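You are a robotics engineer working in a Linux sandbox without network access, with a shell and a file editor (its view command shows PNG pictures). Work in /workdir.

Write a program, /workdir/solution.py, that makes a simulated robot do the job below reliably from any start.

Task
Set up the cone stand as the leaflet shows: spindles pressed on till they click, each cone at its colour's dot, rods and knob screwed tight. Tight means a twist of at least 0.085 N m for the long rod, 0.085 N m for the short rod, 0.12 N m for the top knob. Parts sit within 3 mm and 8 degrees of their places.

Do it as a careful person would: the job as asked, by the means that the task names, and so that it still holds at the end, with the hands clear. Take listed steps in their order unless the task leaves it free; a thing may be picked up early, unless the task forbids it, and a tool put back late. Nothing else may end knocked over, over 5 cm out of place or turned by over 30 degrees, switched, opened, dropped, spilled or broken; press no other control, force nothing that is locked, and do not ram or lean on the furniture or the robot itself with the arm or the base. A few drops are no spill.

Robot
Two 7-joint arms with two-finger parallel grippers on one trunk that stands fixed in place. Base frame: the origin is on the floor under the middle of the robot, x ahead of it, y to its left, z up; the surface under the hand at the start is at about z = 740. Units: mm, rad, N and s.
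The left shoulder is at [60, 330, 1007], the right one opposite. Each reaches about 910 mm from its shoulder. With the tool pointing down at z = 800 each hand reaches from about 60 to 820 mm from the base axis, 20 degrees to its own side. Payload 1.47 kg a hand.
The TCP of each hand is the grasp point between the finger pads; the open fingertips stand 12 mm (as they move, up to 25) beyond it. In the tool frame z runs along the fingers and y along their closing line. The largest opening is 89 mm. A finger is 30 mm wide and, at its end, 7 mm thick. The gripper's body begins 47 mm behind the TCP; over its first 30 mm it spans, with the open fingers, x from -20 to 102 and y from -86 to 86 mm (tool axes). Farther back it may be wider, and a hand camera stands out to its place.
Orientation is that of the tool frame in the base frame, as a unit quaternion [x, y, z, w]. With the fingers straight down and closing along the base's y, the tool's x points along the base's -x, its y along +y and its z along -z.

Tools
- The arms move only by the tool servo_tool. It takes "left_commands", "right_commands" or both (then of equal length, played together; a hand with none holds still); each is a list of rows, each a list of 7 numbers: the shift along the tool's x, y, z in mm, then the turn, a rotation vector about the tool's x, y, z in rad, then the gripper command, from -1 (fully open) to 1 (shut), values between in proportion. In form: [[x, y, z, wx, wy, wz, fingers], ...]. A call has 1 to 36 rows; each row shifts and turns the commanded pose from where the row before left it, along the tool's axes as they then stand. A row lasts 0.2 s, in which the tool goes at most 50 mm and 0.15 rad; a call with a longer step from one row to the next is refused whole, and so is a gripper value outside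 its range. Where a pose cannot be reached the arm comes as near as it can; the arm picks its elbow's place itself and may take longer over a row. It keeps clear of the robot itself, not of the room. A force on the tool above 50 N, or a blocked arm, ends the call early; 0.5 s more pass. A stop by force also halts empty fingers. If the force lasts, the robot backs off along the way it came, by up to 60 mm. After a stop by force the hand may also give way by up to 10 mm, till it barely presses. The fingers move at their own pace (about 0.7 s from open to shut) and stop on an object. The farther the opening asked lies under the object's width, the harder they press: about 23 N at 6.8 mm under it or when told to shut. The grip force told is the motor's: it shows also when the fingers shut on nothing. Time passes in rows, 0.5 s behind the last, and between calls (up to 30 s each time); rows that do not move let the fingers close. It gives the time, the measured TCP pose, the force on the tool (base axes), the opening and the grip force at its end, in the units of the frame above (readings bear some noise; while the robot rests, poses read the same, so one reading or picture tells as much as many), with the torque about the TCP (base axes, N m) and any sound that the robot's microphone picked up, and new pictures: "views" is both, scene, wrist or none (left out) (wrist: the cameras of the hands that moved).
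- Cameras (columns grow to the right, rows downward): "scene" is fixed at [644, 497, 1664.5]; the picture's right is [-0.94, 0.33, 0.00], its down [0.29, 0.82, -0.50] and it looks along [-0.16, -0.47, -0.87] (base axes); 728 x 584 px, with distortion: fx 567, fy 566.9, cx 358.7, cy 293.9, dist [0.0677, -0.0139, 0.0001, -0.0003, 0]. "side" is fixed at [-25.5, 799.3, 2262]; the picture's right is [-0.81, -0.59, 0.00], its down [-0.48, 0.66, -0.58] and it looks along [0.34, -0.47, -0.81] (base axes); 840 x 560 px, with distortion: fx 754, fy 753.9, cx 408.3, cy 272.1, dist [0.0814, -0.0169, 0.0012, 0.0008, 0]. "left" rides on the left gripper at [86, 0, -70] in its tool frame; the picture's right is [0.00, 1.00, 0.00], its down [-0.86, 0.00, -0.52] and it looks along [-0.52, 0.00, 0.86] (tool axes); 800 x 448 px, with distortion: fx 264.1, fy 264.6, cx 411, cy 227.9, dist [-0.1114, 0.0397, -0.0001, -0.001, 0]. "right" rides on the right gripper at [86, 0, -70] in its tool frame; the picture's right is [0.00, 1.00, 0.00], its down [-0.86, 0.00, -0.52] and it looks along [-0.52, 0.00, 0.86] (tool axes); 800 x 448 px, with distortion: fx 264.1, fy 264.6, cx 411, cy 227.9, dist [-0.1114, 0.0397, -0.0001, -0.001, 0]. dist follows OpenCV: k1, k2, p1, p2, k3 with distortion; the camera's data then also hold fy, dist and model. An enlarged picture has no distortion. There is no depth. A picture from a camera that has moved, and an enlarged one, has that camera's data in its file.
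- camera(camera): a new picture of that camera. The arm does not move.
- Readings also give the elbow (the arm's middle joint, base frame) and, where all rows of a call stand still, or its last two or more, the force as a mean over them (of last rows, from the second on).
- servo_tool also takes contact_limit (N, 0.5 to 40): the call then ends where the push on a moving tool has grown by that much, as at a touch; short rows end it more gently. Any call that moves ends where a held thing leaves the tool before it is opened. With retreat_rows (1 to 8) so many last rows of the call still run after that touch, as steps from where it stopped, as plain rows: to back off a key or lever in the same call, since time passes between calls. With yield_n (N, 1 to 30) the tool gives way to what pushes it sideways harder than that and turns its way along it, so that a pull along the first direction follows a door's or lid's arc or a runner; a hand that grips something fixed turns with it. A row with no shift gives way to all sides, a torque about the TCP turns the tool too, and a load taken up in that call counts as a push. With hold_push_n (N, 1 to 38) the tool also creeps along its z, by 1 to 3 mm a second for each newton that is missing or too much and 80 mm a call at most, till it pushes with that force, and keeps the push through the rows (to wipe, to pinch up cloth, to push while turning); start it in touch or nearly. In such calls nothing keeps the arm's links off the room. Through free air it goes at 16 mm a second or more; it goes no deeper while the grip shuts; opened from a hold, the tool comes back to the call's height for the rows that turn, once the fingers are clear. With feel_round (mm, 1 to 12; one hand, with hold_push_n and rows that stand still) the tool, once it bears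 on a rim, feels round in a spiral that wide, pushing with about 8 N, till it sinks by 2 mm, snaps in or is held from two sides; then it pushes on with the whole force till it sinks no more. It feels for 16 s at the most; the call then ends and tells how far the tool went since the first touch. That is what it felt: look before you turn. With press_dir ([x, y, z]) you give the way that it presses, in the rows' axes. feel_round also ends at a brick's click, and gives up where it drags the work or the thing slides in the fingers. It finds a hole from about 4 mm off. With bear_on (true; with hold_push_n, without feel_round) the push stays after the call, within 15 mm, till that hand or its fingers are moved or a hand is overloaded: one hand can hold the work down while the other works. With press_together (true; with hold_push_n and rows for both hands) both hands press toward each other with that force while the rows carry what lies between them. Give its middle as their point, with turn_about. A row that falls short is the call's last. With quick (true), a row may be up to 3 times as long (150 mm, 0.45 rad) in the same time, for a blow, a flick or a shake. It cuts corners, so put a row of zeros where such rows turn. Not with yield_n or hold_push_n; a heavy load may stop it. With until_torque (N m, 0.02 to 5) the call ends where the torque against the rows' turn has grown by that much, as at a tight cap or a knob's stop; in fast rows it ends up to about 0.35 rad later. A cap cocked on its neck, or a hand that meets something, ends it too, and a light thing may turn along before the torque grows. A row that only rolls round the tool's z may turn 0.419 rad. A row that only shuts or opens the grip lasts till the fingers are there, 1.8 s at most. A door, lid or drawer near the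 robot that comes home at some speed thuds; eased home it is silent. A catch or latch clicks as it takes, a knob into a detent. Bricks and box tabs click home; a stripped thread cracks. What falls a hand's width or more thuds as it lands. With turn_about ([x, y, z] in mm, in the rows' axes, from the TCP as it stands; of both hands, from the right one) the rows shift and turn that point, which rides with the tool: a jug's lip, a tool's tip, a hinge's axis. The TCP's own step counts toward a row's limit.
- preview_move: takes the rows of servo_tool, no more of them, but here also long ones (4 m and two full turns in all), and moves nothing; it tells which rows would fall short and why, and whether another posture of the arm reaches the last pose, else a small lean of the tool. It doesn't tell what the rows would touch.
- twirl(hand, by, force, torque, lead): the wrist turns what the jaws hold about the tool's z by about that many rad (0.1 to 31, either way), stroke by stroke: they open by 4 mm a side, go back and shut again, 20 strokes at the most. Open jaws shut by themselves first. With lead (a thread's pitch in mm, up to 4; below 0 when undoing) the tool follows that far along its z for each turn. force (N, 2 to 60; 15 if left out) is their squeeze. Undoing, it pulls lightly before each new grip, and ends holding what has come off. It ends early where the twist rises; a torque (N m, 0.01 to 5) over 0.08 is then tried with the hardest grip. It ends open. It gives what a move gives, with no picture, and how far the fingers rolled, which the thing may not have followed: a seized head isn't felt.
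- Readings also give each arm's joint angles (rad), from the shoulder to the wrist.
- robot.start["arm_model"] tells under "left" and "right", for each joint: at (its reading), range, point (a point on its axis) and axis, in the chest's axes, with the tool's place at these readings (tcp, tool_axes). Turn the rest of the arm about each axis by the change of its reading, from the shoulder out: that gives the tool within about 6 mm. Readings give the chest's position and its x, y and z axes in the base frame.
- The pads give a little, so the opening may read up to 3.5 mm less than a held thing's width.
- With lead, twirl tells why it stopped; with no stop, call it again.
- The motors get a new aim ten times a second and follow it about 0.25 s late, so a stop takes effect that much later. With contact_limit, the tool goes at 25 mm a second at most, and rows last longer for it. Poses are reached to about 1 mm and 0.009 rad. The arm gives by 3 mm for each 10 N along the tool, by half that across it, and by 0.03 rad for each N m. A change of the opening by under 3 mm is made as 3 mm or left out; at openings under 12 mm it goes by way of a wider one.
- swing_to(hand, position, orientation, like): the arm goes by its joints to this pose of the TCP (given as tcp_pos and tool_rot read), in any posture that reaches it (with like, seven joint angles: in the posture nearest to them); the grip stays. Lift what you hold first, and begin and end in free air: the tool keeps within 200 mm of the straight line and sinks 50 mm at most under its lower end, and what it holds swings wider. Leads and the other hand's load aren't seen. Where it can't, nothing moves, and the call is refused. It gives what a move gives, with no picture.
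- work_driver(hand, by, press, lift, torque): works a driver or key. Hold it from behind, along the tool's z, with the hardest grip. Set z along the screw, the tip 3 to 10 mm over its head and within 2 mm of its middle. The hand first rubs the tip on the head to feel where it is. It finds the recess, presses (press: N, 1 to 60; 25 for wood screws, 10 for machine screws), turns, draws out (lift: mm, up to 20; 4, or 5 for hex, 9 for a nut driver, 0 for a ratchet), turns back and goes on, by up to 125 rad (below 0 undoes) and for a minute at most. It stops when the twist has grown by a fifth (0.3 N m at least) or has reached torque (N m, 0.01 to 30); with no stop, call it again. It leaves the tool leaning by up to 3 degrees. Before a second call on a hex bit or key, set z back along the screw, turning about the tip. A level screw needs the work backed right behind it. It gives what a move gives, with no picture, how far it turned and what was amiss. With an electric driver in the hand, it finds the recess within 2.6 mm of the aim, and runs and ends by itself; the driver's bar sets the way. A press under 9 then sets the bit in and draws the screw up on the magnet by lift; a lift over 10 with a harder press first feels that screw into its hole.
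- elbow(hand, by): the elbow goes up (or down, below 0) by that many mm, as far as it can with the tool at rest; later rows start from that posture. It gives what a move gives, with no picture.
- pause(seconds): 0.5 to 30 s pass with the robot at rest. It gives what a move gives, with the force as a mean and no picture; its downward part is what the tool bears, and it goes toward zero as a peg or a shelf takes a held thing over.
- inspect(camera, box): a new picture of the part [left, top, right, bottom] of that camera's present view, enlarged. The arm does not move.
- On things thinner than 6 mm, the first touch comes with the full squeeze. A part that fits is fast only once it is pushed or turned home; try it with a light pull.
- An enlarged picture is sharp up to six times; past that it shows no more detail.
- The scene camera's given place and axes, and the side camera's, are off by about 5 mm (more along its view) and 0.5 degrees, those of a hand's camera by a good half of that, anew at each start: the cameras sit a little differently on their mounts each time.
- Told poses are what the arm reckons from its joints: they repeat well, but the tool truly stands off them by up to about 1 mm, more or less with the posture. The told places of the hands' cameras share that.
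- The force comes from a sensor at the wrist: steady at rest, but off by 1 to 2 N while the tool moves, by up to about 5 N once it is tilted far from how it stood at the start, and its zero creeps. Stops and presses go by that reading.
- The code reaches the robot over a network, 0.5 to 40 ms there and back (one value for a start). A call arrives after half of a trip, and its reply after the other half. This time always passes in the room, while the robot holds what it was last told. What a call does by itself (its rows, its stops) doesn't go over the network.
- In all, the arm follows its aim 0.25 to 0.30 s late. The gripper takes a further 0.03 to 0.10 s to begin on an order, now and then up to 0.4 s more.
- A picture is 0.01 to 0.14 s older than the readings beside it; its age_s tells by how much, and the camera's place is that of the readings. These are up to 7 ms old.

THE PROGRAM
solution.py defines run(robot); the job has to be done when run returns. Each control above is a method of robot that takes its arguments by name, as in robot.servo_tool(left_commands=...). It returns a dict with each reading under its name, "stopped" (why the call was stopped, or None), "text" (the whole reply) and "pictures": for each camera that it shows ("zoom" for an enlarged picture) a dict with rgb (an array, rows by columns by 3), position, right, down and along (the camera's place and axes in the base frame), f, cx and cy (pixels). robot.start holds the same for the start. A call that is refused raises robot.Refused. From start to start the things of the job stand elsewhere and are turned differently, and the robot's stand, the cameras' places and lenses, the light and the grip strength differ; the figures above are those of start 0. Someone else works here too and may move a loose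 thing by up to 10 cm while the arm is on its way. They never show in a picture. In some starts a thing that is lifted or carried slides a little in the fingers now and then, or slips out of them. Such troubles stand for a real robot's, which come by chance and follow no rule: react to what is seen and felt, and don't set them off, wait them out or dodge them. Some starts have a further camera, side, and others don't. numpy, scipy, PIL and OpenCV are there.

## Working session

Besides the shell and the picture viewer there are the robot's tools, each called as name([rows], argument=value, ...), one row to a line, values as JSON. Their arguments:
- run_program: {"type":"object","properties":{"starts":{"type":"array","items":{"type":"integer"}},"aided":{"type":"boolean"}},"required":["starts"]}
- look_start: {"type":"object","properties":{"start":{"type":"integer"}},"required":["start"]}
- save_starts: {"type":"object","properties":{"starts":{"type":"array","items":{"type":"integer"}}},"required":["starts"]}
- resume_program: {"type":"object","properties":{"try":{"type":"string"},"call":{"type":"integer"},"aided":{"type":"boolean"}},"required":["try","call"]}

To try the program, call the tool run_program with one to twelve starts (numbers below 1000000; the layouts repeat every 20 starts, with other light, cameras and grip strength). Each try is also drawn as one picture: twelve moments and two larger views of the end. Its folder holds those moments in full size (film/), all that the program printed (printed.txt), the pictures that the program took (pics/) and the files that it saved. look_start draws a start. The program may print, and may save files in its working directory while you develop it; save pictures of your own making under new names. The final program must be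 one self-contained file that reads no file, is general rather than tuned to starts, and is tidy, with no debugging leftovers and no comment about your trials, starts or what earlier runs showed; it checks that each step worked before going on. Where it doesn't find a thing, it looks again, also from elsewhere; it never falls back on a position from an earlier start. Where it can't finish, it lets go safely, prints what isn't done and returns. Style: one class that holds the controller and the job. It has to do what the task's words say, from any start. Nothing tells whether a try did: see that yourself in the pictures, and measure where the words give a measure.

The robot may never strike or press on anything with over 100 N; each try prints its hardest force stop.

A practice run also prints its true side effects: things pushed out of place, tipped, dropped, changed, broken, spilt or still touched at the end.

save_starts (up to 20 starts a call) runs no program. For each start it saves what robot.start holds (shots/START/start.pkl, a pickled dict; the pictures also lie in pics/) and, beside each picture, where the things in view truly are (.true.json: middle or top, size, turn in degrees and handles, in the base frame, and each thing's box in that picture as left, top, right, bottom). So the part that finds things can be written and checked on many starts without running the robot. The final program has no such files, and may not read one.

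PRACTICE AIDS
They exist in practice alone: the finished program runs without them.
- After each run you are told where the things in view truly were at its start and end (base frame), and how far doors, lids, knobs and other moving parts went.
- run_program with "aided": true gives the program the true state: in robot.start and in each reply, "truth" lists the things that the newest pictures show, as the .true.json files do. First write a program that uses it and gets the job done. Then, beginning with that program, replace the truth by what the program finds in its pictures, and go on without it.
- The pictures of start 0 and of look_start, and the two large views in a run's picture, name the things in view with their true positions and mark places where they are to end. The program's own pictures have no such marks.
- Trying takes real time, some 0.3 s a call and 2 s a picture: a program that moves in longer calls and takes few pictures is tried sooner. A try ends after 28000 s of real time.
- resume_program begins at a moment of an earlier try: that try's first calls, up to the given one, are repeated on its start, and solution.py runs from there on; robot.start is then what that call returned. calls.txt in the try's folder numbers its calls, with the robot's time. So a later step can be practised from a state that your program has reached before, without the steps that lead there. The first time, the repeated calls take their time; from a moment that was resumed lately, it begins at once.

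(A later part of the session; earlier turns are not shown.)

```bash
cd /workdir && cat src/a_vision.py
```

```text
"""Sets up the thread cone stand: spindles, pads, holders, rods, cones, guide ring and knob.

Lengths are in mm and angles in rad, in the robot's base frame unless said otherwise.
A round part's pose is the middle of its foot and the direction of its axis.
"""
from functools import lru_cache, partial
from itertools import permutations, product
from types import SimpleNamespace as Record

import cv2
import numpy as np
from scipy.ndimage import gaussian_filter1d
from scipy.optimize import least_squares
from scipy.spatial.transform import Rotation

UP = np.array([0.0, 0.0, 1.0])
DEG = np.pi / 180
WHOLE = (-np.inf, np.inf)

# ---------------------------------------------------------------- the kit

PLATE_HALF, PLATE_CORNER, PLATE_THICK = 90.0, 12.0, 14.0
STUD_OFFSET, DOT_OFFSET, DOT_RADIUS = 49.2, 77.2, 7.8
CORNERS = np.array([[1.0, 1, 0], [-1, 1, 0], [-1, -1, 0], [1, -1, 0]])
COLOURS = ("green", "yellow", "red", "blue")
TRAY_FLOOR, TRAY_RIM, RIM_WIDTH = 6.0, 10.5, 4.0
TRAY_HALVES = ((115.5, 153.5), (135.5, 153.5))
RING_RADIUS, RING_WIRE = 68.4, 1.6
EASEL_SLOPE, EASEL_HEIGHT = 2.1, 320.0

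# Profiles as (radius, height, edge that shows from every side), from the foot's axis round to the top's.
PROFILES = {
    "stud": [(9, 0, 0), (3, 0, 1), (3, 6.9, 0), (1.9, 8, 1), (0, 8, 0)],
    "centre stud": [(9, 0, 0), (3, 0, 1), (3, 8.9, 0), (1.9, 10, 1), (0, 10, 0)],
    "spindle": [(3.1, 8, 0), (3.1, 0.8, 1), (3.9, 0, 0), (7.3, 0, 0), (8, 0.7, 1), (8, 11.3, 1), (7.3, 12, 0),
                (4, 12, 0), (4, 56.5, 0), (2.7, 58, 1), (0, 58, 0)],
    "pad": [(8.7, 4, 0), (8.7, 0, 0), (25.2, 0, 0), (26, 0.8, 0), (26, 8.2, 0), (25.2, 9, 0), (8.9, 9, 1), (8.7, 4, 0)],
    "holder": [(4.4, 20, 0), (4.4, 0, 1), (16.7, 0, 0), (12.7, 34, 0), (4.4, 34, 1), (4.4, 20, 0)],
    "long rod": [(3, 8, 0), (3, 0, 1), (8.4, 0, 0), (9, 0.6, 0), (9, 94.5, 1), (8.5, 95, 0), (3, 95, 0),
                 (3, 103.8, 0), (1.9, 105, 0), (0, 105, 0)],
    "short rod": [(3, 8, 0), (3, 0, 0), (8.4, 0, 0), (9, 0.6, 0), (9, 62.2, 0), (8.5, 62.8, 0), (3, 62.8, 1),
                  (3, 87.8, 0), (1.9, 89, 1), (0, 89, 0)],
    "cone": [(20, 20, 0), (23, 0, 1), (25, 0, 0), (25, 3, 0), (24.6, 4.6, 1), (17, 85.7, 0), (10.5, 85.7, 1),
             (9.3, 94, 0), (7.9, 94, 1), (7.9, 80, 0)],
    "ring": [(3.4, 9, 0), (3.4, 0, 1), (10.4, 0, 0), (11, 0.6, 0), (11, 17.4, 1), (10.4, 18, 0), (4.2, 18, 1), (3.4, 17, 0)],
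    "knob": [(3, 5, 0), (3, 0, 1), (9.5, 0, 0), (9.5, 6.2, 0), (14, 6.2, 0), (14, 15.8, 0), (12.1, 18, 1), (0, 18, 0)],
}
LYING_SLOPES = {"spindle": (-4,), "holder": (-7,), "long rod": (0,), "short rod": (0,), "cone": (-5,), "knob": (0, 33),
                "pad": (0,)}
LIGHTNESS = {"spindle": (0.15, 1.5), "pad": (0, 0.45), "holder": (0.4, 2), "long rod": (0.15, 1.5), "short rod": (0, 0.4),
             "ring": (0.3, 2), "knob": (0, 0.4)}
SURE = {"cone": 0.7, "ring": 0.7, "pad": 0.7, "holder": 0.66, "short rod": 0.66, "knob": 0.68, "long rod": 0.58, "spindle": 0.55}


def unit(v):
    return v / np.linalg.norm(v, axis=-1, keepdims=True)


def turn(vector):
    return Rotation.from_rotvec(np.array(vector, float)).as_matrix()


def turn_vector(matrix):
    return Rotation.from_matrix(matrix).as_rotvec()


def swing(a, b):
    """The least turn that takes direction a to direction b."""
    cross = np.cross(a, b)
    size = np.linalg.norm(cross)
    return np.eye(3) if size < 1e-9 else turn(cross / size * np.arctan2(size, a @ b))


def frame_about(axis):
    """A turn that takes the upright to some direction."""
    return swing(UP, axis) if axis[2] > -0.9 else swing(-UP, axis) @ np.diag([1.0, -1, -1])


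def heading(yaw):
    return np.array([np.cos(yaw), np.sin(yaw), 0.0])


def angle(a, b):
    return float(np.arccos(np.clip(unit(a) @ unit(b), -1, 1)))


def wrapped(a, period=2 * np.pi):
    return (a + period / 2) % period - period / 2


def build_shape(profile):
    """Samples a profile's circles and flanks once, so that contours are quick to draw."""
    points = np.array(profile, float)
    steps = np.diff(points[:, :2], axis=0)
    normals = unit(np.c_[steps[:, 1], -steps[:, 0]])
    circles, flanks = [], []
    for i in range(1, len(points) - 1):
        r, h, marked = points[i]
        convex = steps[i - 1, 0] * steps[i, 1] - steps[i - 1, 1] * steps[i, 0] > 0
        count = int(np.clip(r * 3.2, 16, 56))
        if convex or marked:
            circles += [(r, h, t, marked, *normals[i - 1], *normals[i])
                        for t in (np.arange(count) + 0.5) * 2 * np.pi / count]
        if steps[i, 1] > 4:
            count = int(np.clip(steps[i, 1] / 2.2, 4, 22))
            flanks += [(*(points[i, :2] + w * steps[i]), side, steps[i, 0] / steps[i, 1])
                       for w in (np.arange(count) + 0.5) / count for side in (1, -1)]
    rising = np.flatnonzero(steps[:, 1] > 0)
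    outer = np.concatenate([points[i:i + 2, :2] + [[0, 1e-4], [0, 0]] for i in rising])
    return Record(circles=np.array(circles).T, flanks=np.array(flanks).T, radii=outer[:, 0], heights=outer[:, 1],
                  length=outer[-1, 1], radius=outer[:, 0].max())


SHAPES = {kind: build_shape(profile) for kind, profile in PROFILES.items()}


def radius_at(kind, height):
    return np.interp(height, SHAPES[kind].heights, SHAPES[kind].radii, left=0, right=0)


def part(kind, foot, axis=UP, **more):
    """A thing and its pose. `spoke` is the direction of one of the ring's spokes; `cover` lists what may hide it;
    `shown` gives the heights between which it is looked at; `play` is how unsure its height is."""
    usual = {"spoke": np.zeros(3), "colour": None, "cover": (), "shown": WHOLE, "play": 0.0, "parts": (), "score": 0.0}
    return Record(kind=kind, foot=np.array(foot, float), axis=np.array(axis, float), **{**usual, **more})


def moved(thing, **changes):
    return Record(**{**vars(thing), **changes})


def carried(thing, position, axes):
    """A thing given in a frame, seen from outside that frame."""
    return moved(thing, foot=position + axes @ thing.foot, axis=axes @ thing.axis, spoke=axes @ thing.spoke)


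def point_on(thing, height):
    return thing.foot + np.multiply.outer(height, thing.axis)


def middle(thing):
    return point_on(thing, SHAPES[thing.kind].length / 2 if thing.kind in SHAPES else 0)


def on_plate(plate, local):
    return plate.foot + np.asarray(local) @ turn(UP * plate.yaw).T


def parts_on(plate):
    return [carried(thing, plate.foot, turn(UP * plate.yaw)) for thing in plate.parts]


def distance_to(thing, points):
    """About how far some points are from a part; 0 inside it."""
    height = (points - thing.foot) @ thing.axis
    nearest = np.clip(height, 0.01, SHAPES[thing.kind].length - 0.01)
    outward = np.linalg.norm(points - point_on(thing, height), axis=-1) - radius_at(thing.kind, nearest)
    return np.hypot(np.maximum(outward, 0), height - nearest)


def unhidden(points, tangents, eye, things):
    """Those points of a contour that none of some parts hides from an eye."""
    for thing in things:
        rays = points[:, None] + unit(eye - points)[:, None] * np.arange(3, 180, 4.0)[:, None]
        shown = distance_to(thing, rays).min(axis=1) > 0.5
        points, tangents = points[shown], tangents[shown]
    return points, tangents


def circle(radius, count):
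    t = (np.arange(count) + 0.5) * 2 * np.pi / count
    out = np.c_[np.cos(t), np.sin(t), 0 * t]
    return radius * out, np.cross(UP, out)


def plate_contour(plate, eye):
    """The plate's dots, those of its top edges that face away from the eye, and the cones on it."""
    rim, along = circle(DOT_RADIUS, 20)
    points, tangents = [rim + c * DOT_OFFSET for c in CORNERS], [along] * 4
    local_eye = turn(UP * plate.yaw).T @ (eye - plate.foot)
    for out in map(heading, np.arange(4) * np.pi / 2):
        if local_eye @ out < PLATE_HALF - 10:
            side = np.cross(UP, out)
            points.append(out * (PLATE_HALF - 0.3) + np.outer(np.linspace(-66, 66, 6), side))
            tangents.append(np.tile(side, (6, 1)))
    cones = [thing for thing in parts_on(plate) if thing.kind == "cone"]
    flat = unhidden(on_plate(plate, np.vstack(points)), np.vstack(tangents) @ turn(UP * plate.yaw).T, eye, cones)
    return tuple(map(np.vstack, zip(flat, *[[column[::4] for column in contour(cone, eye)] for cone in cones])))


def rim_of(tray, margin, count):
    """Points and tangents along the top of a tray's rim, at some distance outward from its inner edge."""
    corners = on_plate(tray, CORNERS * np.r_[tray.half + margin, 0] + UP * (TRAY_RIM - TRAY_FLOOR))
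    sides = np.roll(corners, -1, axis=0) - corners
    points = corners + ((np.arange(count) + 0.5) / count)[:, None, None] * sides
    return points.reshape(-1, 3), np.tile(unit(sides), (count, 1))


def contour(thing, eye):
    """Points and tangents of the edges that a thing shows to an eye."""
    if thing.kind == "tray":
        return tuple(map(np.vstack, zip(rim_of(thing, 0, 13), rim_of(thing, RIM_WIDTH, 4))))
    if thing.kind == "plate":
        return plate_contour(thing, eye)
    if thing.kind == "dot":
        rim, along = circle(DOT_RADIUS, 32)
        return thing.foot + rim, along
    shape = SHAPES[thing.kind]
    high = (eye - thing.foot) @ thing.axis
    toward = eye - thing.foot - high * thing.axis + [1e-6, 2e-6, 3e-6]
    away = np.linalg.norm(toward)
    frame = np.array([toward / away, np.cross(thing.axis, toward / away), thing.axis])
    r, h, t, marked, r1, h1, r2, h2 = shape.circles
    before, after = (nr * (away * np.cos(t) - r) + nh * (high - h) > 0 for nr, nh in ((r1, h1), (r2, h2)))
    shown = (before != after) | (before & (marked > 0))
    r, h, t = r[shown], h[shown], t[shown]
    points, tangents = [np.c_[r * np.cos(t), r * np.sin(t), h]], [np.c_[-np.sin(t), np.cos(t), 0 * t]]
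    r, h, side, slope = shape.flanks
    cos = (r + slope * (high - h)) / away
    sin = side * np.sqrt(np.maximum(1 - cos ** 2, 0))
    points.append(np.c_[r * cos, r * sin, h][abs(cos) < 1])
    tangents.append(np.c_[slope * cos, slope * sin, 1 + 0 * h][abs(cos) < 1])
    if thing.kind == "ring":
        for radius in (RING_RADIUS - RING_WIRE, RING_RADIUS + RING_WIRE):
            rim, along = circle(radius, 24)
            points.append(rim + UP * RING_WIRE)
            tangents.append(along)
        for third in np.arange(3 if thing.spoke.any() else 0) * 2 * np.pi / 3:
            out = turn(UP * third) @ frame @ thing.spoke
            for side in np.cross(UP, out) * [[RING_WIRE], [-RING_WIRE]]:
                points.append(np.outer(np.linspace(20, 60, 8), out) + side + UP * RING_WIRE)
                tangents.append(np.tile(out, (8, 1)))
    points, tangents = np.vstack(points), np.vstack(tangents)
    rays = points[:, None] + unit([away, 0, high] - points)[:, None] * np.geomspace(1.5, shape.length + 20, 18)[:, None]
    hidden = (np.hypot(rays[..., 0], rays[..., 1]) < radius_at(thing.kind, rays[..., 2]) - 0.2).any(axis=1)
    hidden |= (points[:, 2] < thing.shown[0]) | (points[:, 2] > thing.shown[1])
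    return unhidden(thing.foot + points[~hidden] @ frame, unit(tangents[~hidden]) @ frame, eye, thing.cover)


# ---------------------------------------------------------------- pictures

RECENT_MAPS = {}


def make_view(picture, fix):
    """An enlarged picture with its camera, the camera's mounting error taken out.

    `blind` marks pixels that show nothing of the table; `heeded` marks those whose edges count.
    """
    u, _, v = np.linalg.svd(np.array([picture["right"], picture["down"], picture["along"]], float))
    axes, rgb = turn(fix[3:]) @ u @ v, np.ascontiguousarray(picture["rgb"])
    lens = np.array([[picture["f"], 0, picture["cx"] - 0.5], [0, picture["f"], picture["cy"] - 0.5], [0, 0, 1]])
    return Record(picture=picture, rgb=rgb, f=picture["f"], matrix=lens @ axes, key=object(),
                  eye=np.array(picture["position"], float) + (u @ v).T @ fix[:3], blind=np.zeros(rgb.shape[:2], np.uint8),
                  heeded=np.uint8(1), edges=lru_cache(1)(partial(edge_strengths, rgb)), busy=None)


def project(view, points):
    q = (points - view.eye) @ view.matrix.T
    return q[..., :2] / np.maximum(q[..., 2:], 1e-3)


def in_sight(view, pixels, margin=2):
    rows, columns = view.rgb.shape[:2]
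    framed = ((pixels >= margin) & (pixels < [columns - margin, rows - margin])).all(axis=-1)
    at = np.where(framed[..., None], pixels, 0).astype(int)
    return framed & (view.blind[at[..., 1], at[..., 0]] == 0)


def sample(image, pixels):
    pixels = np.clip(pixels, -9, 9999).astype(np.float32)
    return cv2.remap(image, pixels[..., 0], pixels[..., 1], cv2.INTER_LINEAR, borderMode=cv2.BORDER_REPLICATE)


def colour_at(view, points):
    """The median colour at those of some points that are in sight, or None."""
    pixels = project(view, points)
    pixels = pixels[in_sight(view, pixels)]
    return np.median(sample(view.rgb, pixels[None])[0], axis=0) if len(pixels) >= 0.3 * len(points) else None


def colour_name(rgb):
    if rgb is None or rgb.max() - rgb.min() < 0.2 * rgb.max() + 5:
        return None
    hue = cv2.cvtColor(np.float32([[rgb]]) / 255, cv2.COLOR_RGB2HSV)[0, 0, 0]
    return "red" if hue < 20 or hue > 320 else "yellow" if hue < 75 else "green" if hue < 180 else "blue"


def evened(rgb):
    """Brightness on a scale that gives dark and light parts about equally strong edges."""
    return np.sqrt(rgb.astype(np.float32) + 12) * 22


def edge_strengths(rgb):
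    """For eight directions, how clear an edge runs that way at each pixel."""
    image = cv2.GaussianBlur(evened(rgb), (0, 0), 0.9)
    gx, gy = (cv2.Sobel(image, cv2.CV_32F, *order, scale=1 / 8) for order in ((1, 0), (0, 1)))
    xx, yy, xy = (cv2.GaussianBlur((a * b).mean(axis=2), (0, 0), 0.8) for a, b in ((gx, gx), (gy, gy), (gx, gy)))
    power = np.hypot(xx - yy, 2 * xy) + 1e-6
    strength = np.sqrt(power)
    strength = np.maximum(strength - 0.8 * cv2.blur(np.minimum(strength, 3), (15, 15)), 0)
    clear = strength ** 2 / (strength ** 2 + 2.0 ** 2) * 255
    cos, sin = (xx - yy) / power, 2 * xy / power
    return [(clear * np.clip((cos * np.float32(np.cos(t)) + sin * np.float32(np.sin(t)) - 0.6) / 0.3, 0, 1)).astype(np.uint8)
            for t in np.arange(8) * np.pi / 4]


def edge_maps(view, reach):
    """How clear an edge runs each way within some pixels of each pixel. The maps are large, so only a few are kept."""
    reach = int(round(reach))
    maps = RECENT_MAPS.pop((view.key, reach), None)
    if maps is None:
        disc = cv2.getStructuringElement(cv2.MORPH_ELLIPSE, (2 * reach + 1,) * 2)
        edges = [strengths * view.heeded for strengths in view.edges()]
        maps = np.array([cv2.addWeighted(cv2.dilate(m, disc), 0.8, m, 0.2, 0) for m in edges])
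        maps[:, [0, -1]] = maps[:, :, [0, -1]] = 60
        np.copyto(maps, 60, where=view.blind > 0)
    RECENT_MAPS[view.key, reach] = maps
    if len(RECENT_MAPS) > 24:
        del RECENT_MAPS[next(iter(RECENT_MAPS))]
    return maps


def image_normals(view, points, tangents):
    pixels = project(view, points)
    along = unit(project(view, points + 0.1 * tangents) - pixels + 1e-9)
    return pixels, along[:, ::-1] * [1, -1]


def match(view, thing, shifts, tolerance, most=70):
    """How well a thing's contour lies on the picture's edges (0 to 1), for each of many shifts."""
    points, tangents = contour(thing, view.eye)
    if len(points) < 8:
        return np.zeros(len(shifts))
    some = np.linspace(0, len(points) - 1, min(most, len(points))).astype(int)
    _, normals = image_normals(view, points[some], tangents[some])
    maps = edge_maps(view, tolerance * view.f / (50 * round(np.linalg.norm(thing.foot - view.eye) / 50 + 0.5)))
    way = np.round(np.arctan2(normals[:, 1], normals[:, 0]) * 8 / np.pi).astype(np.int32) % 8
    a = ((points[some] - view.eye) @ view.matrix.T).astype(np.float32)
    b = (shifts @ view.matrix.T).astype(np.float32)
    depth = np.maximum(a[:, 2] + b[:, 2:], 1)
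    columns = np.clip((a[:, 0] + b[:, :1]) / depth + 0.5, 0, maps.shape[2] - 1).astype(np.int32)
    rows = np.clip((a[:, 1] + b[:, 1:2]) / depth + 0.5, 0, maps.shape[1] - 1).astype(np.int32)
    return maps.ravel().take((way * maps.shape[1] + rows) * maps.shape[2] + columns).mean(axis=1) / 255


def grid(half, step, first=(1, 0, 0), second=(0, 1, 0)):
    ticks = np.arange(-round(half / step), round(half / step) + 1) * step
    return (ticks[:, None, None] * np.array(first) + ticks[None, :, None] * np.array(second)).reshape(-1, 3).astype(float)


def edge_offsets(view, thing, reach):
    """Contour points in sight, their plane normals, and how far (mm) the nearest clear edge is from each."""
    points, tangents = contour(thing, view.eye)
    pixels, normals = image_normals(view, points, tangents)
    seen = in_sight(view, pixels, 3)
    total = len(points)
    points, tangents, pixels, normals = points[seen], tangents[seen], pixels[seen], normals[seen]
    if len(points) < 6:
        return points[:0], points[:0], np.zeros(0), np.zeros(0), total
    planes = unit(np.cross(tangents, points - view.eye))
    scale = ((project(view, points + 0.1 * planes) - pixels) * normals).sum(axis=1) * 10
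    span = max(2.0, reach * np.median(abs(scale)))
    steps = np.arange(-span - 4, span + 4.1, 0.5)
    line = pixels[:, None] + normals[:, None] * steps[:, None]
    profile = sum(evened(sample(view.rgb, line + k * normals[:, None, ::-1] * [1, -1])) for k in (-1.5, 0, 1.5)) / 3
    slope = np.sqrt(((gaussian_filter1d(profile, 1.6, axis=1, order=1) * 2) ** 2).mean(axis=2))
    peak = (slope >= np.roll(slope, 1, 1)) & (slope > np.roll(slope, -1, 1)) & (abs(steps) <= span)
    clear = slope ** 2 / (slope ** 2 + 3.0 ** 2) * peak
    i, j = np.arange(len(points)), (clear * np.exp(-(steps / span) ** 2)).argmax(axis=1)
    a, b, c = slope[i, j - 1], slope[i, j], slope[i, j + 1]
    offsets = steps[j] + 0.25 * np.clip((a - c) / np.minimum(a - 2 * b + c, -1e-6), -1, 1)
    return points, planes, offsets / scale, clear[i, j], total


def refine(views, thing, slack=(9, 9, 9), lean=0.3, reaches=(1.6, 1.1, 0.8, 0.6, 0.5)):
    """Fits a thing to the edges in some views, within about `slack` (mm) and `lean` (rad) of its given pose."""
    stiff = np.diag(0.5 / np.r_[slack, lean, lean, 1.0 if thing.kind == "plate" else lean] ** 2)
    change = np.zeros(6)
    for reach in reaches:
        centre = middle(thing)
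        points, planes, offsets, clear = (np.concatenate(column) for column in
                                          zip(*[edge_offsets(view, thing, reach)[:4] for view in views]))
        rows = np.c_[planes, np.cross(points - centre, planes)]
        step = np.zeros(6)
        for _ in range(4):
            weights = clear / (1 + ((offsets - rows @ step) / (reach * 0.4)) ** 2)
            step = np.linalg.solve(rows.T * weights @ rows + stiff, rows.T * weights @ offsets - stiff @ change)
        change += step
        if thing.kind == "plate":
            thing = moved(thing, foot=thing.foot + step[:3], yaw=thing.yaw + step[5])
        else:
            spin = turn(step[3:])
            thing = moved(thing, foot=centre + step[:3] + spin @ (thing.foot - centre), axis=spin @ thing.axis)
    return moved(thing, score=min(support(view, thing) for view in views))


def support(view, thing):
    """The share of a thing's contour that lies on clear edges."""
    allowed = 0.45 + 0.5 * np.linalg.norm(thing.foot - view.eye) / view.f
    _, _, offsets, clear, total = edge_offsets(view, thing, 1.3 * allowed)
    return float((np.minimum(clear / 0.4, 1) * (abs(offsets) < allowed)).sum() / max(len(clear), 0.6 * total, 1))


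def best_fit(views, guesses, shifts, tolerance):
    """The best of some guessed poses, each tried at many shifts."""
    fits = []
    for guess in guesses:
        scores = np.mean([match(view, guess, shifts, tolerance) for view in views], axis=0)
        fits.append(moved(guess, foot=guess.foot + shifts[scores.argmax()], score=scores.max()))
    return max(fits, key=lambda fit: fit.score)


def search_plate(view, plate, half, yaws):
    """The plate within some distance and turn of where it was thought to be, at the range where it seems to be."""
    plate = best_fit([view], [moved(plate, yaw=plate.yaw + yaw) for yaw in yaws], grid(half, 4), 2.8)
    shifts = np.vstack([grid(5, 1) + (plate.foot - view.eye) * share for share in np.linspace(-0.06, 0.06, 13)])
    return best_fit([view], [moved(plate, yaw=plate.yaw + yaw) for yaw in np.arange(-3, 3.1, 0.75) * DEG], shifts, 0.7)


def seen_dots(view, plate):
    """The plate's dots that show clearly, by the number of their corner."""
    dots = [best_fit([view], [part("dot", place)], grid(4, 0.8), 0.8) for place in on_plate(plate, CORNERS * DOT_OFFSET)]
    dots = [refine([view], dot, slack=(3, 3, 0.02), lean=0.001) for dot in dots]
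    return {i: dot for i, dot in enumerate(dots) if dot.score > 0.75}


def mounting_error(views, plate):
    """From several views of the plate's dots: the camera's mounting error, the plate's pose and the misfit."""
    sightings = []
    for view in views:
        dots = seen_dots(view, search_plate(view, plate, 28, np.array([-3, 0, 3]) * DEG))
        if len(dots) >= 2:
            sightings.append((view, list(dots), project(view, np.array([dot.foot for dot in dots.values()]))))

    def misfit(x):
        places = on_plate(moved(plate, foot=x[6:9], yaw=x[9] / 100), CORNERS * DOT_OFFSET)
        rows = [(project(make_view(view.picture, x[:6] / [1, 1, 1, 100, 100, 100]), places[corners]) - pixels).ravel()
                * np.linalg.norm(view.eye - plate.foot) / view.f for view, corners, pixels in sightings]
        return np.concatenate(rows + [x[:6] * [0.1, 0.1, 0.1, 0.4, 0.4, 0.4], [(x[8] - plate.foot[2]) * 0.1]])

    fit = least_squares(misfit, np.r_[np.zeros(6), plate.foot, plate.yaw * 100], loss="soft_l1", f_scale=0.4)
    error = np.sqrt(np.mean(fit.fun[:-7] ** 2)) if len(sightings) >= 4 else np.inf
    return fit.x[:6] / [1, 1, 1, 100, 100, 100], moved(plate, foot=fit.x[6:9], yaw=fit.x[9] / 100), error
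```

```bash
cd /workdir && cat src/a_wfind.py
```

```text
# ---------------------------------------------------------------- finding things

def sees(view, thing):
    return bool(in_sight(view, project(view, point_on(thing, np.array([0, SHAPES[thing.kind].length])))).all())


def shade(view, rgb):
    """Colours as shares of the plate's white."""
    return rgb / view.white


def top_view(views, centre, step):
    """The median colour, over some views, of a level grid of points; NaN where none shows it."""
    x, y = np.meshgrid(np.arange(-420, 421, step), np.arange(-760, 761, step), indexing="ij")
    points, strips = centre + np.dstack([x, y, 0 * x]), []
    for strip in np.array_split(points, 16):
        layers = np.sort([np.where(in_sight(view, pixels)[..., None], shade(view, sample(view.rgb, pixels)), np.inf)
                          for view in views for pixels in [project(view, strip)]], axis=0)
        count = np.isfinite(layers[..., :1]).sum(axis=0)
        strips.append(np.where(count > 0, np.take_along_axis(layers, (np.maximum(count - 1, 0) // 2)[None], 0)[0], np.nan))
    return points, np.vstack(strips)


def regions(mask, points, smallest):
    """The outlines of a mask's larger patches, as points."""
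    mask = cv2.morphologyEx(mask.astype(np.uint8), cv2.MORPH_OPEN, np.ones((5, 5)))
    outlines = [points[c[:, 0, 1], c[:, 0, 0], :2].astype(np.float32)
                for c in cv2.findContours(mask, cv2.RETR_EXTERNAL, cv2.CHAIN_APPROX_SIMPLE)[0]]
    return [outline for outline in outlines if cv2.contourArea(outline) > smallest]


def within(box, points, margin=0.0):
    local = (points - box.foot) @ turn(UP * box.yaw)
    return (abs(local[..., :2]) < box.half + margin).all(axis=-1)


def inside(outline, point):
    """How far a point is inside an outline on the table; below 0 outside it."""
    return cv2.pointPolygonTest(outline, (float(point[0]), float(point[1])), True)


def find_trays_and_leaflet(views, plate):
    """The grey trays as rectangles, and the outlines of other large pale things, such as the leaflet."""
    points, colours = top_view(views, plate.foot - UP * (PLATE_THICK - TRAY_FLOOR), 2.0)
    blueness = colours[..., 2] / (colours[..., 0] + 1e-3)
    neutral = (blueness > 0.84) & (blueness < 1.4) & ~within(moved(plate, half=PLATE_HALF), points, 4)
    trays = []
    for outline in regions(neutral & (colours[..., 1] < 0.9), points, 25000):
        centre, _, yaw = cv2.minAreaRect(outline)
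        guesses = [part("tray", [*centre, points[0, 0, 2]], yaw=(yaw + quarter + off) * DEG, half=np.array(half))
                   for half in TRAY_HALVES for quarter in (0, 90) for off in (-3, -1.5, 0, 1.5, 3)]
        near = sorted(views, key=lambda view: -in_sight(view, project(view, rim_of(guesses[0], 0, 9)[0])).sum())[:4]
        tray = best_fit(near, guesses, grid(48, 3), 2.5)
        tray = best_fit(near, [moved(tray, yaw=tray.yaw + off * DEG) for off in np.arange(-1.5, 1.6, 0.25)], grid(5, 0.7), 0.8)
        if tray.score > 0.45 and not any(within(other, tray.foot) for other in trays):
            trays.append(tray)
            neutral &= ~within(tray, points, 8)
    pale = neutral & (colours[..., 1] > 0.3) & (points[..., 0] > plate.foot[0] - 50)
    return trays, [cv2.convexHull(outline)[:, 0] for outline in regions(pale, points, 8000)]


def easel_points(outline, table):
    """Points all over a board that leans back within an outline, as the leaflet does, and down its sides."""
    corners = cv2.approxPolyDP(outline, 8, True)[:, 0]
    sides = np.roll(corners, -1, axis=0) - corners
    front = sides[np.argmax(abs(sides[:, 1]) * (corners[:, 0] + sides[:, 0] / 2 <= outline[:, 0].mean()))]
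    back = unit(np.array([front[1], -front[0]]) * np.sign(front[1]))
    edge = np.vstack([np.linspace(a, b, int(np.linalg.norm(b - a) / 10) + 2) for a, b in zip(outline, np.roll(outline, 1, 0))])
    face = [spot for spot in outline.mean(axis=0) + grid(400, 10)[:, :2] if inside(outline, spot) > 0]
    spots = np.vstack([edge] + face)
    tops = np.minimum(10 + EASEL_SLOPE * (spots @ back - (edge @ back).min()), EASEL_HEIGHT)
    skirts = [[*spot, height] for spot, top in zip(edge, tops) for height in np.arange(0, top, 12)]
    return np.vstack([np.c_[spots, tops], skirts]) + UP * table


def resting_poses(kind, rarity):
    """The ways that a part can rest, each with its middle over the origin.

    Rarity 0 is as it was laid out, 1 as it falls on a level top, 2 as it falls onto other things.
    """
    lying, length = LYING_SLOPES.get(kind, ()), SHAPES[kind].length
    if rarity == 0:
        ways = [(90, 0)] + [(slope, 0) for slope in lying if kind == "spindle"]
    elif rarity == 1:
        ways = [(slope, 0) for slope in lying if kind != "spindle"] + [(-90, 0)] * (kind in ("holder", "knob"))
    else:
        ways = [(slope + more, lift) for slope in lying[:1] for more, lift in ((-16, 0), (16, 0), (0, 9))]
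        ways += [(90, 9), (78, 0), (62, 0)] if length < 40 else [(79, 0), (68, 0)] if kind == "cone" else []
        ways += [(-90, 9), (-70, 0)] if kind in ("holder", "knob") else []
    poses = []
    for slope, lift in ways:
        spacing = 360 if abs(slope) == 90 else (10 if length > 40 else 20) * (2 if abs(slope) > 60 else 1)
        for yaw in np.arange(0, 360, spacing) * DEG:
            axis = heading(yaw) * np.cos(slope * DEG) + UP * np.sin(slope * DEG)
            pose = part(kind, -axis * length / 2, axis, play=6.0 * (rarity == 2))
            poses.append(moved(pose, foot=pose.foot + UP * (lift - surface(pose)[:, 2].min())))
    return poses


def skin(thing, eye):
    """Points on the side of a part that faces an eye."""
    if thing.kind == "pad":
        return thing.foot + thing.axis * 9 + circle(18, 16)[0] @ frame_about(thing.axis).T
    heights = np.linspace(0.15, 0.75, 12) * SHAPES[thing.kind].length
    toward = eye - thing.foot
    toward = unit(toward - (toward @ thing.axis) * thing.axis + 1e-6)
    return np.vstack([point_on(thing, heights) + np.outer(radius_at(thing.kind, heights), turn(thing.axis * a) @ toward)
                      for a in (-0.5, 0, 0.5)])


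def looks_right(view, thing):
    """Whether the colour inside a part's contour suits its kind. The long rod mirrors what it stands on."""
    rgb = colour_at(view, skin(thing, view.eye))
    if rgb is None:
        return False
    colour = shade(view, rgb)
    tint = np.ptp(colour) / (colour.max() + 0.1)
    if thing.kind == "cone":
        return tint > 0.25
    low, high = LIGHTNESS.get(thing.kind, (0, 2))
    return tint < (0.48 if thing.kind == "long rod" else 0.33) and low < colour.mean() < high


def rating(views, thing, tolerance=0.7):
    """How well a part fits the views that show it: by its edges, marked down where its colour is wrong."""
    scores = [match(view, thing, np.zeros((1, 3)), tolerance + np.linalg.norm(thing.foot - view.eye) / view.f / 2, 200)[0]
              * (1 if looks_right(view, thing) else 0.6) for view in views if sees(view, thing)]
    scores = np.sort(scores)[len(scores) // 4:]
    return float(np.mean(scores)) * (1 if len(scores) > 1 or len(views) == 1 else 0.7) if len(scores) else 0.0


def busy(view, points):
    """How much edge there is near some points' places in a picture; 1 out of sight."""
    if view.busy is None:
        view.busy = cv2.blur(edge_maps(view, 2).max(axis=0), (21, 21))
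    pixels = project(view, points)
    return np.where(in_sight(view, pixels, 8), sample(view.busy, pixels[None])[0] / 255, 1.0)


def candidates(views, poses, cells, most):
    """The best places for a part in some poses, among cells of floor points. A cell that is partly hidden gets more views."""
    fits = []
    for points in cells:
        centre = points.mean(axis=0)
        shares = [(in_sight(view, project(view, points[::7] + middle(poses[0]))).mean(), view)
                  for view in sorted(views, key=lambda view: np.linalg.norm(view.eye - centre))]
        shares = [(share, view) for share, view in shares if share > 0.35]
        near = [view for _, view in shares[:3 if all(share > 0.9 for share, _ in shares[:3]) else 5]]
        if len(near) < min(2, len(views)):
            continue
        if poses[0].kind == "spindle":
            points = points[np.min([busy(view, points + middle(poses[0])) for view in near[:3]], axis=0) > 0.15]
        for pose in poses if len(points) else ():
            guess = moved(pose, foot=pose.foot + centre)
            scores = np.sort([match(view, guess, points - centre, 2.2, 48) for view in near], axis=0)[-3:].mean(axis=0)
            for _ in range(2):
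                best = scores.argmax()
                fits.append(moved(pose, foot=pose.foot + points[best], score=scores[best]))
                scores = scores * (np.linalg.norm(points - points[best], axis=1) > 15)
    chosen = []
    for fit in sorted(fits, key=lambda fit: -fit.score):
        if len(chosen) < most and all(np.linalg.norm(middle(fit) - middle(other)) > 10 or fit.axis @ other.axis < 0.5
                                      for other in chosen):
            chosen.append(fit)
    return chosen


def tilted(thing, tilts):
    """A part tilted about its middle by each of some turns."""
    centre = middle(thing)
    return [carried(moved(thing, foot=thing.foot - centre), centre, turn(tilt)) for tilt in tilts]


def stacked(shifts, heights):
    return np.vstack([shifts + UP * height for height in heights])


def settle(views, thing, play, hinge=None):
    """A part's pose fitted closely to some views, with its rating.

    `play` is how unsure its height is; `hinge`, if given, is the only axis that it can have tilted about.
    """
    near = [view for view in views if sees(view, thing)]
    if not near:
        return moved(thing, score=0.0)
    if play > 3:
        tilts = grid(24, 6) @ frame_about(thing.axis).T if hinge is None else np.outer(np.arange(-60, 61, 5), hinge)
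        shifts = stacked(grid(play, play / 5), np.linspace(-play, play, 9))
        thing, play = best_fit(near, tilted(thing, tilts * DEG), shifts, 1.4), 2.0
    if play == 0:
        thing = refine(near, best_fit(near, [thing], grid(4, 0.7), 0.8), slack=(3, 3, 0.2), lean=0.001)
    else:
        tilts = grid(8, 4) @ frame_about(thing.axis).T if hinge is None else np.outer(np.arange(-12, 13, 1.5), hinge)
        thing = best_fit(near, tilted(thing, tilts * DEG), stacked(grid(4, 1), (-play, 0, play)), 0.9)
        thing = refine(near, thing, slack=(3, 3, play), lean=0.1 if hinge is None else 0.004)
    score = rating(views, thing)
    if thing.kind == "cone":
        colours = [shade(view, rgb) for view in near for rgb in [colour_at(view, skin(thing, view.eye))] if rgb is not None]
        thing = moved(thing, colour=colour_name(200 * np.median(colours, axis=0)) if colours else None)
    if thing.kind == "ring":
        spokes = [moved(thing, spoke=frame_about(thing.axis) @ heading(a * DEG)) for a in np.arange(0, 120, 0.75)]
        thing = max(spokes, key=lambda ring: sum(match(view, ring, np.zeros((1, 3)), 0.6, 400)[0] for view in near[:3]))
    return moved(thing, score=score)


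def has_slid(view, hold):
    """Whether a held part's foot shows well away from where it was in the fingers, or the part doesn't show there."""
    thing, sideways = carried(hold, view.position, view.axes), view.axes[:, 1]
    across = unit(np.cross(sideways, thing.foot - view.eye))
    shifts = grid(12, 0.25, across, sideways)
    shifts = shifts[abs(shifts @ sideways) < 1.1]
    near = abs(shifts @ across) <= (4 if hold.kind == "cone" else 2.5)
    foot = match(view, moved(thing, shown=(-1, 19)), shifts, 0.45, 150)
    whole = match(view, thing, shifts[near], 0.45, 150)
    return foot[~near].max() > max(foot[near].max(), 0.45) or (foot[near].max() < 0.4 and whole.max() < 0.42)


def overlap(a, b):
    heights = np.linspace(0.1, 0.9, 7) * SHAPES[a.kind].length
    return bool((distance_to(b, point_on(a, heights)) < 0.7 * radius_at(a.kind, heights)).any())


def floor_at(world, points):
    """The height of the table, a tray's floor or the plate under some points."""
    table = world.plate.foot[2] - PLATE_THICK
    heights = np.where(within(moved(world.plate, half=PLATE_HALF), points), table + PLATE_THICK, table)
    for tray in world.trays:
        heights = np.where(within(tray, points, RIM_WIDTH / 2), table + TRAY_FLOOR, heights)
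    return heights


def height_play(world, thing):
    """How unsure a resting part's height is: not at all where it stands on one floor, more where it bridges two."""
    if np.ptp(floor_at(world, surface(thing))) > 0:
        return max(thing.play, 3.0)
    return max(thing.play, 0.0 if abs(thing.axis[2]) > 0.995 else 0.7)


def wires_of(ring):
    spokes = [np.outer(np.arange(11, 68, 2.0), turn(ring.axis * a) @ ring.spoke) for a in np.arange(3) * 2 * np.pi / 3]
    return point_on(ring, RING_WIRE) + np.vstack([circle(RING_RADIUS, 200)[0] @ frame_about(ring.axis).T] + spokes)


def surface(thing):
    """Points all over a part's outside."""
    length = SHAPES[thing.kind].length
    heights = np.linspace(0.01, length - 0.01, int(length / 6) + 2)[:, None, None]
    points = (circle(1, 20)[0] * radius_at(thing.kind, heights) + UP * heights).reshape(-1, 3)
    points = thing.foot + points @ frame_about(thing.axis).T
    return np.vstack([points, wires_of(thing)[::3] + RING_WIRE * UP]) if thing.kind == "ring" else points


def blot_out(view, points):
    """Marks the pixels that some convex thing covers as showing nothing."""
    cv2.fillConvexPoly(view.blind, cv2.convexHull(np.clip(project(view, points), -3e4, 3e4).astype(np.int32)), 1)


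def without_lines(view, points):
    """A view that has no edges along some lines of points, such as rims and wires."""
    heeded = np.ones(view.rgb.shape[:2], np.uint8)
    for pixel, distance in zip(np.clip(project(view, points), -99, 9999), np.linalg.norm(points - view.eye, axis=1)):
        cv2.circle(heeded, tuple(map(int, pixel.round())), int(3.5 * view.f / distance + 1), 0, -1)
    return moved(view, heeded=heeded, key=object(), busy=None)


def floor_cells(world, centre, half):
    """The floor round some point as cells of closely spaced points, without what the leaflet covers."""
    cells = []
    for shift in grid(half, 75):
        points = centre + shift + grid(36, 3)
        points[:, 2] = floor_at(world, points)
        if -310 < shift[0] < 455 and all(inside(wall, centre + shift) < 25 for wall in world.walls):
            cells.append(points)
    return cells


def find_parts(views, world, known, wanted, lost):
    """Up to the wanted number of loose parts of each kind, some of which may be known.

    Rarer poses are tried where some are missing or doubtful, the rarest only for a kind that may have been lost.
    """
    found, cells = [], floor_cells(world, world.plate.foot, 600)
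    wanted = {kind: count - sum(thing.kind == kind for thing in known) for kind, count in wanted.items()}
    for rarity in range(3):
        for kind, count in wanted.items():
            fits = [thing for thing in found if thing.kind == kind]
            poses = resting_poses(kind, rarity) if rarity < 2 or kind == lost else []
            if not poses or sum(fit.score > SURE[kind] for fit in fits) >= count:
                continue
            found = [thing for thing in found if thing.kind != kind]
            lines = [rim_of(tray, RIM_WIDTH / 2, 110)[0] for tray in world.trays]
            lines += [wires_of(thing) for thing in found if thing.kind == "ring"]
            plain = [without_lines(view, np.vstack(lines)) for view in views] if kind == "spindle" and lines else views
            fits += [settle(plain, guess, height_play(world, guess)) for guess in candidates(plain, poses, cells, 3 * count + 6)]
            for fit in sorted(fits, key=lambda fit: -fit.score):
                rivals = [thing for thing in found + known + parts_on(world.plate) if overlap(fit, thing) or overlap(thing, fit)]
                rivals += [thing for thing in world.mistaken if thing.kind == kind and overlap(fit, thing)]
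                walled = any(inside(wall, middle(fit)) > 0 for wall in world.walls)
                beaten = [thing for thing in rivals if any(thing is other for other in found) and fit.score > thing.score + 0.1]
                if (fit.score > SURE[kind] - 0.15 and len(rivals) == len(beaten) and not walled
                        and sum(thing.kind == kind for thing in found) < count):
                    found = [thing for thing in found if not any(thing is other for other in beaten)] + [fit]
    return found + known
```

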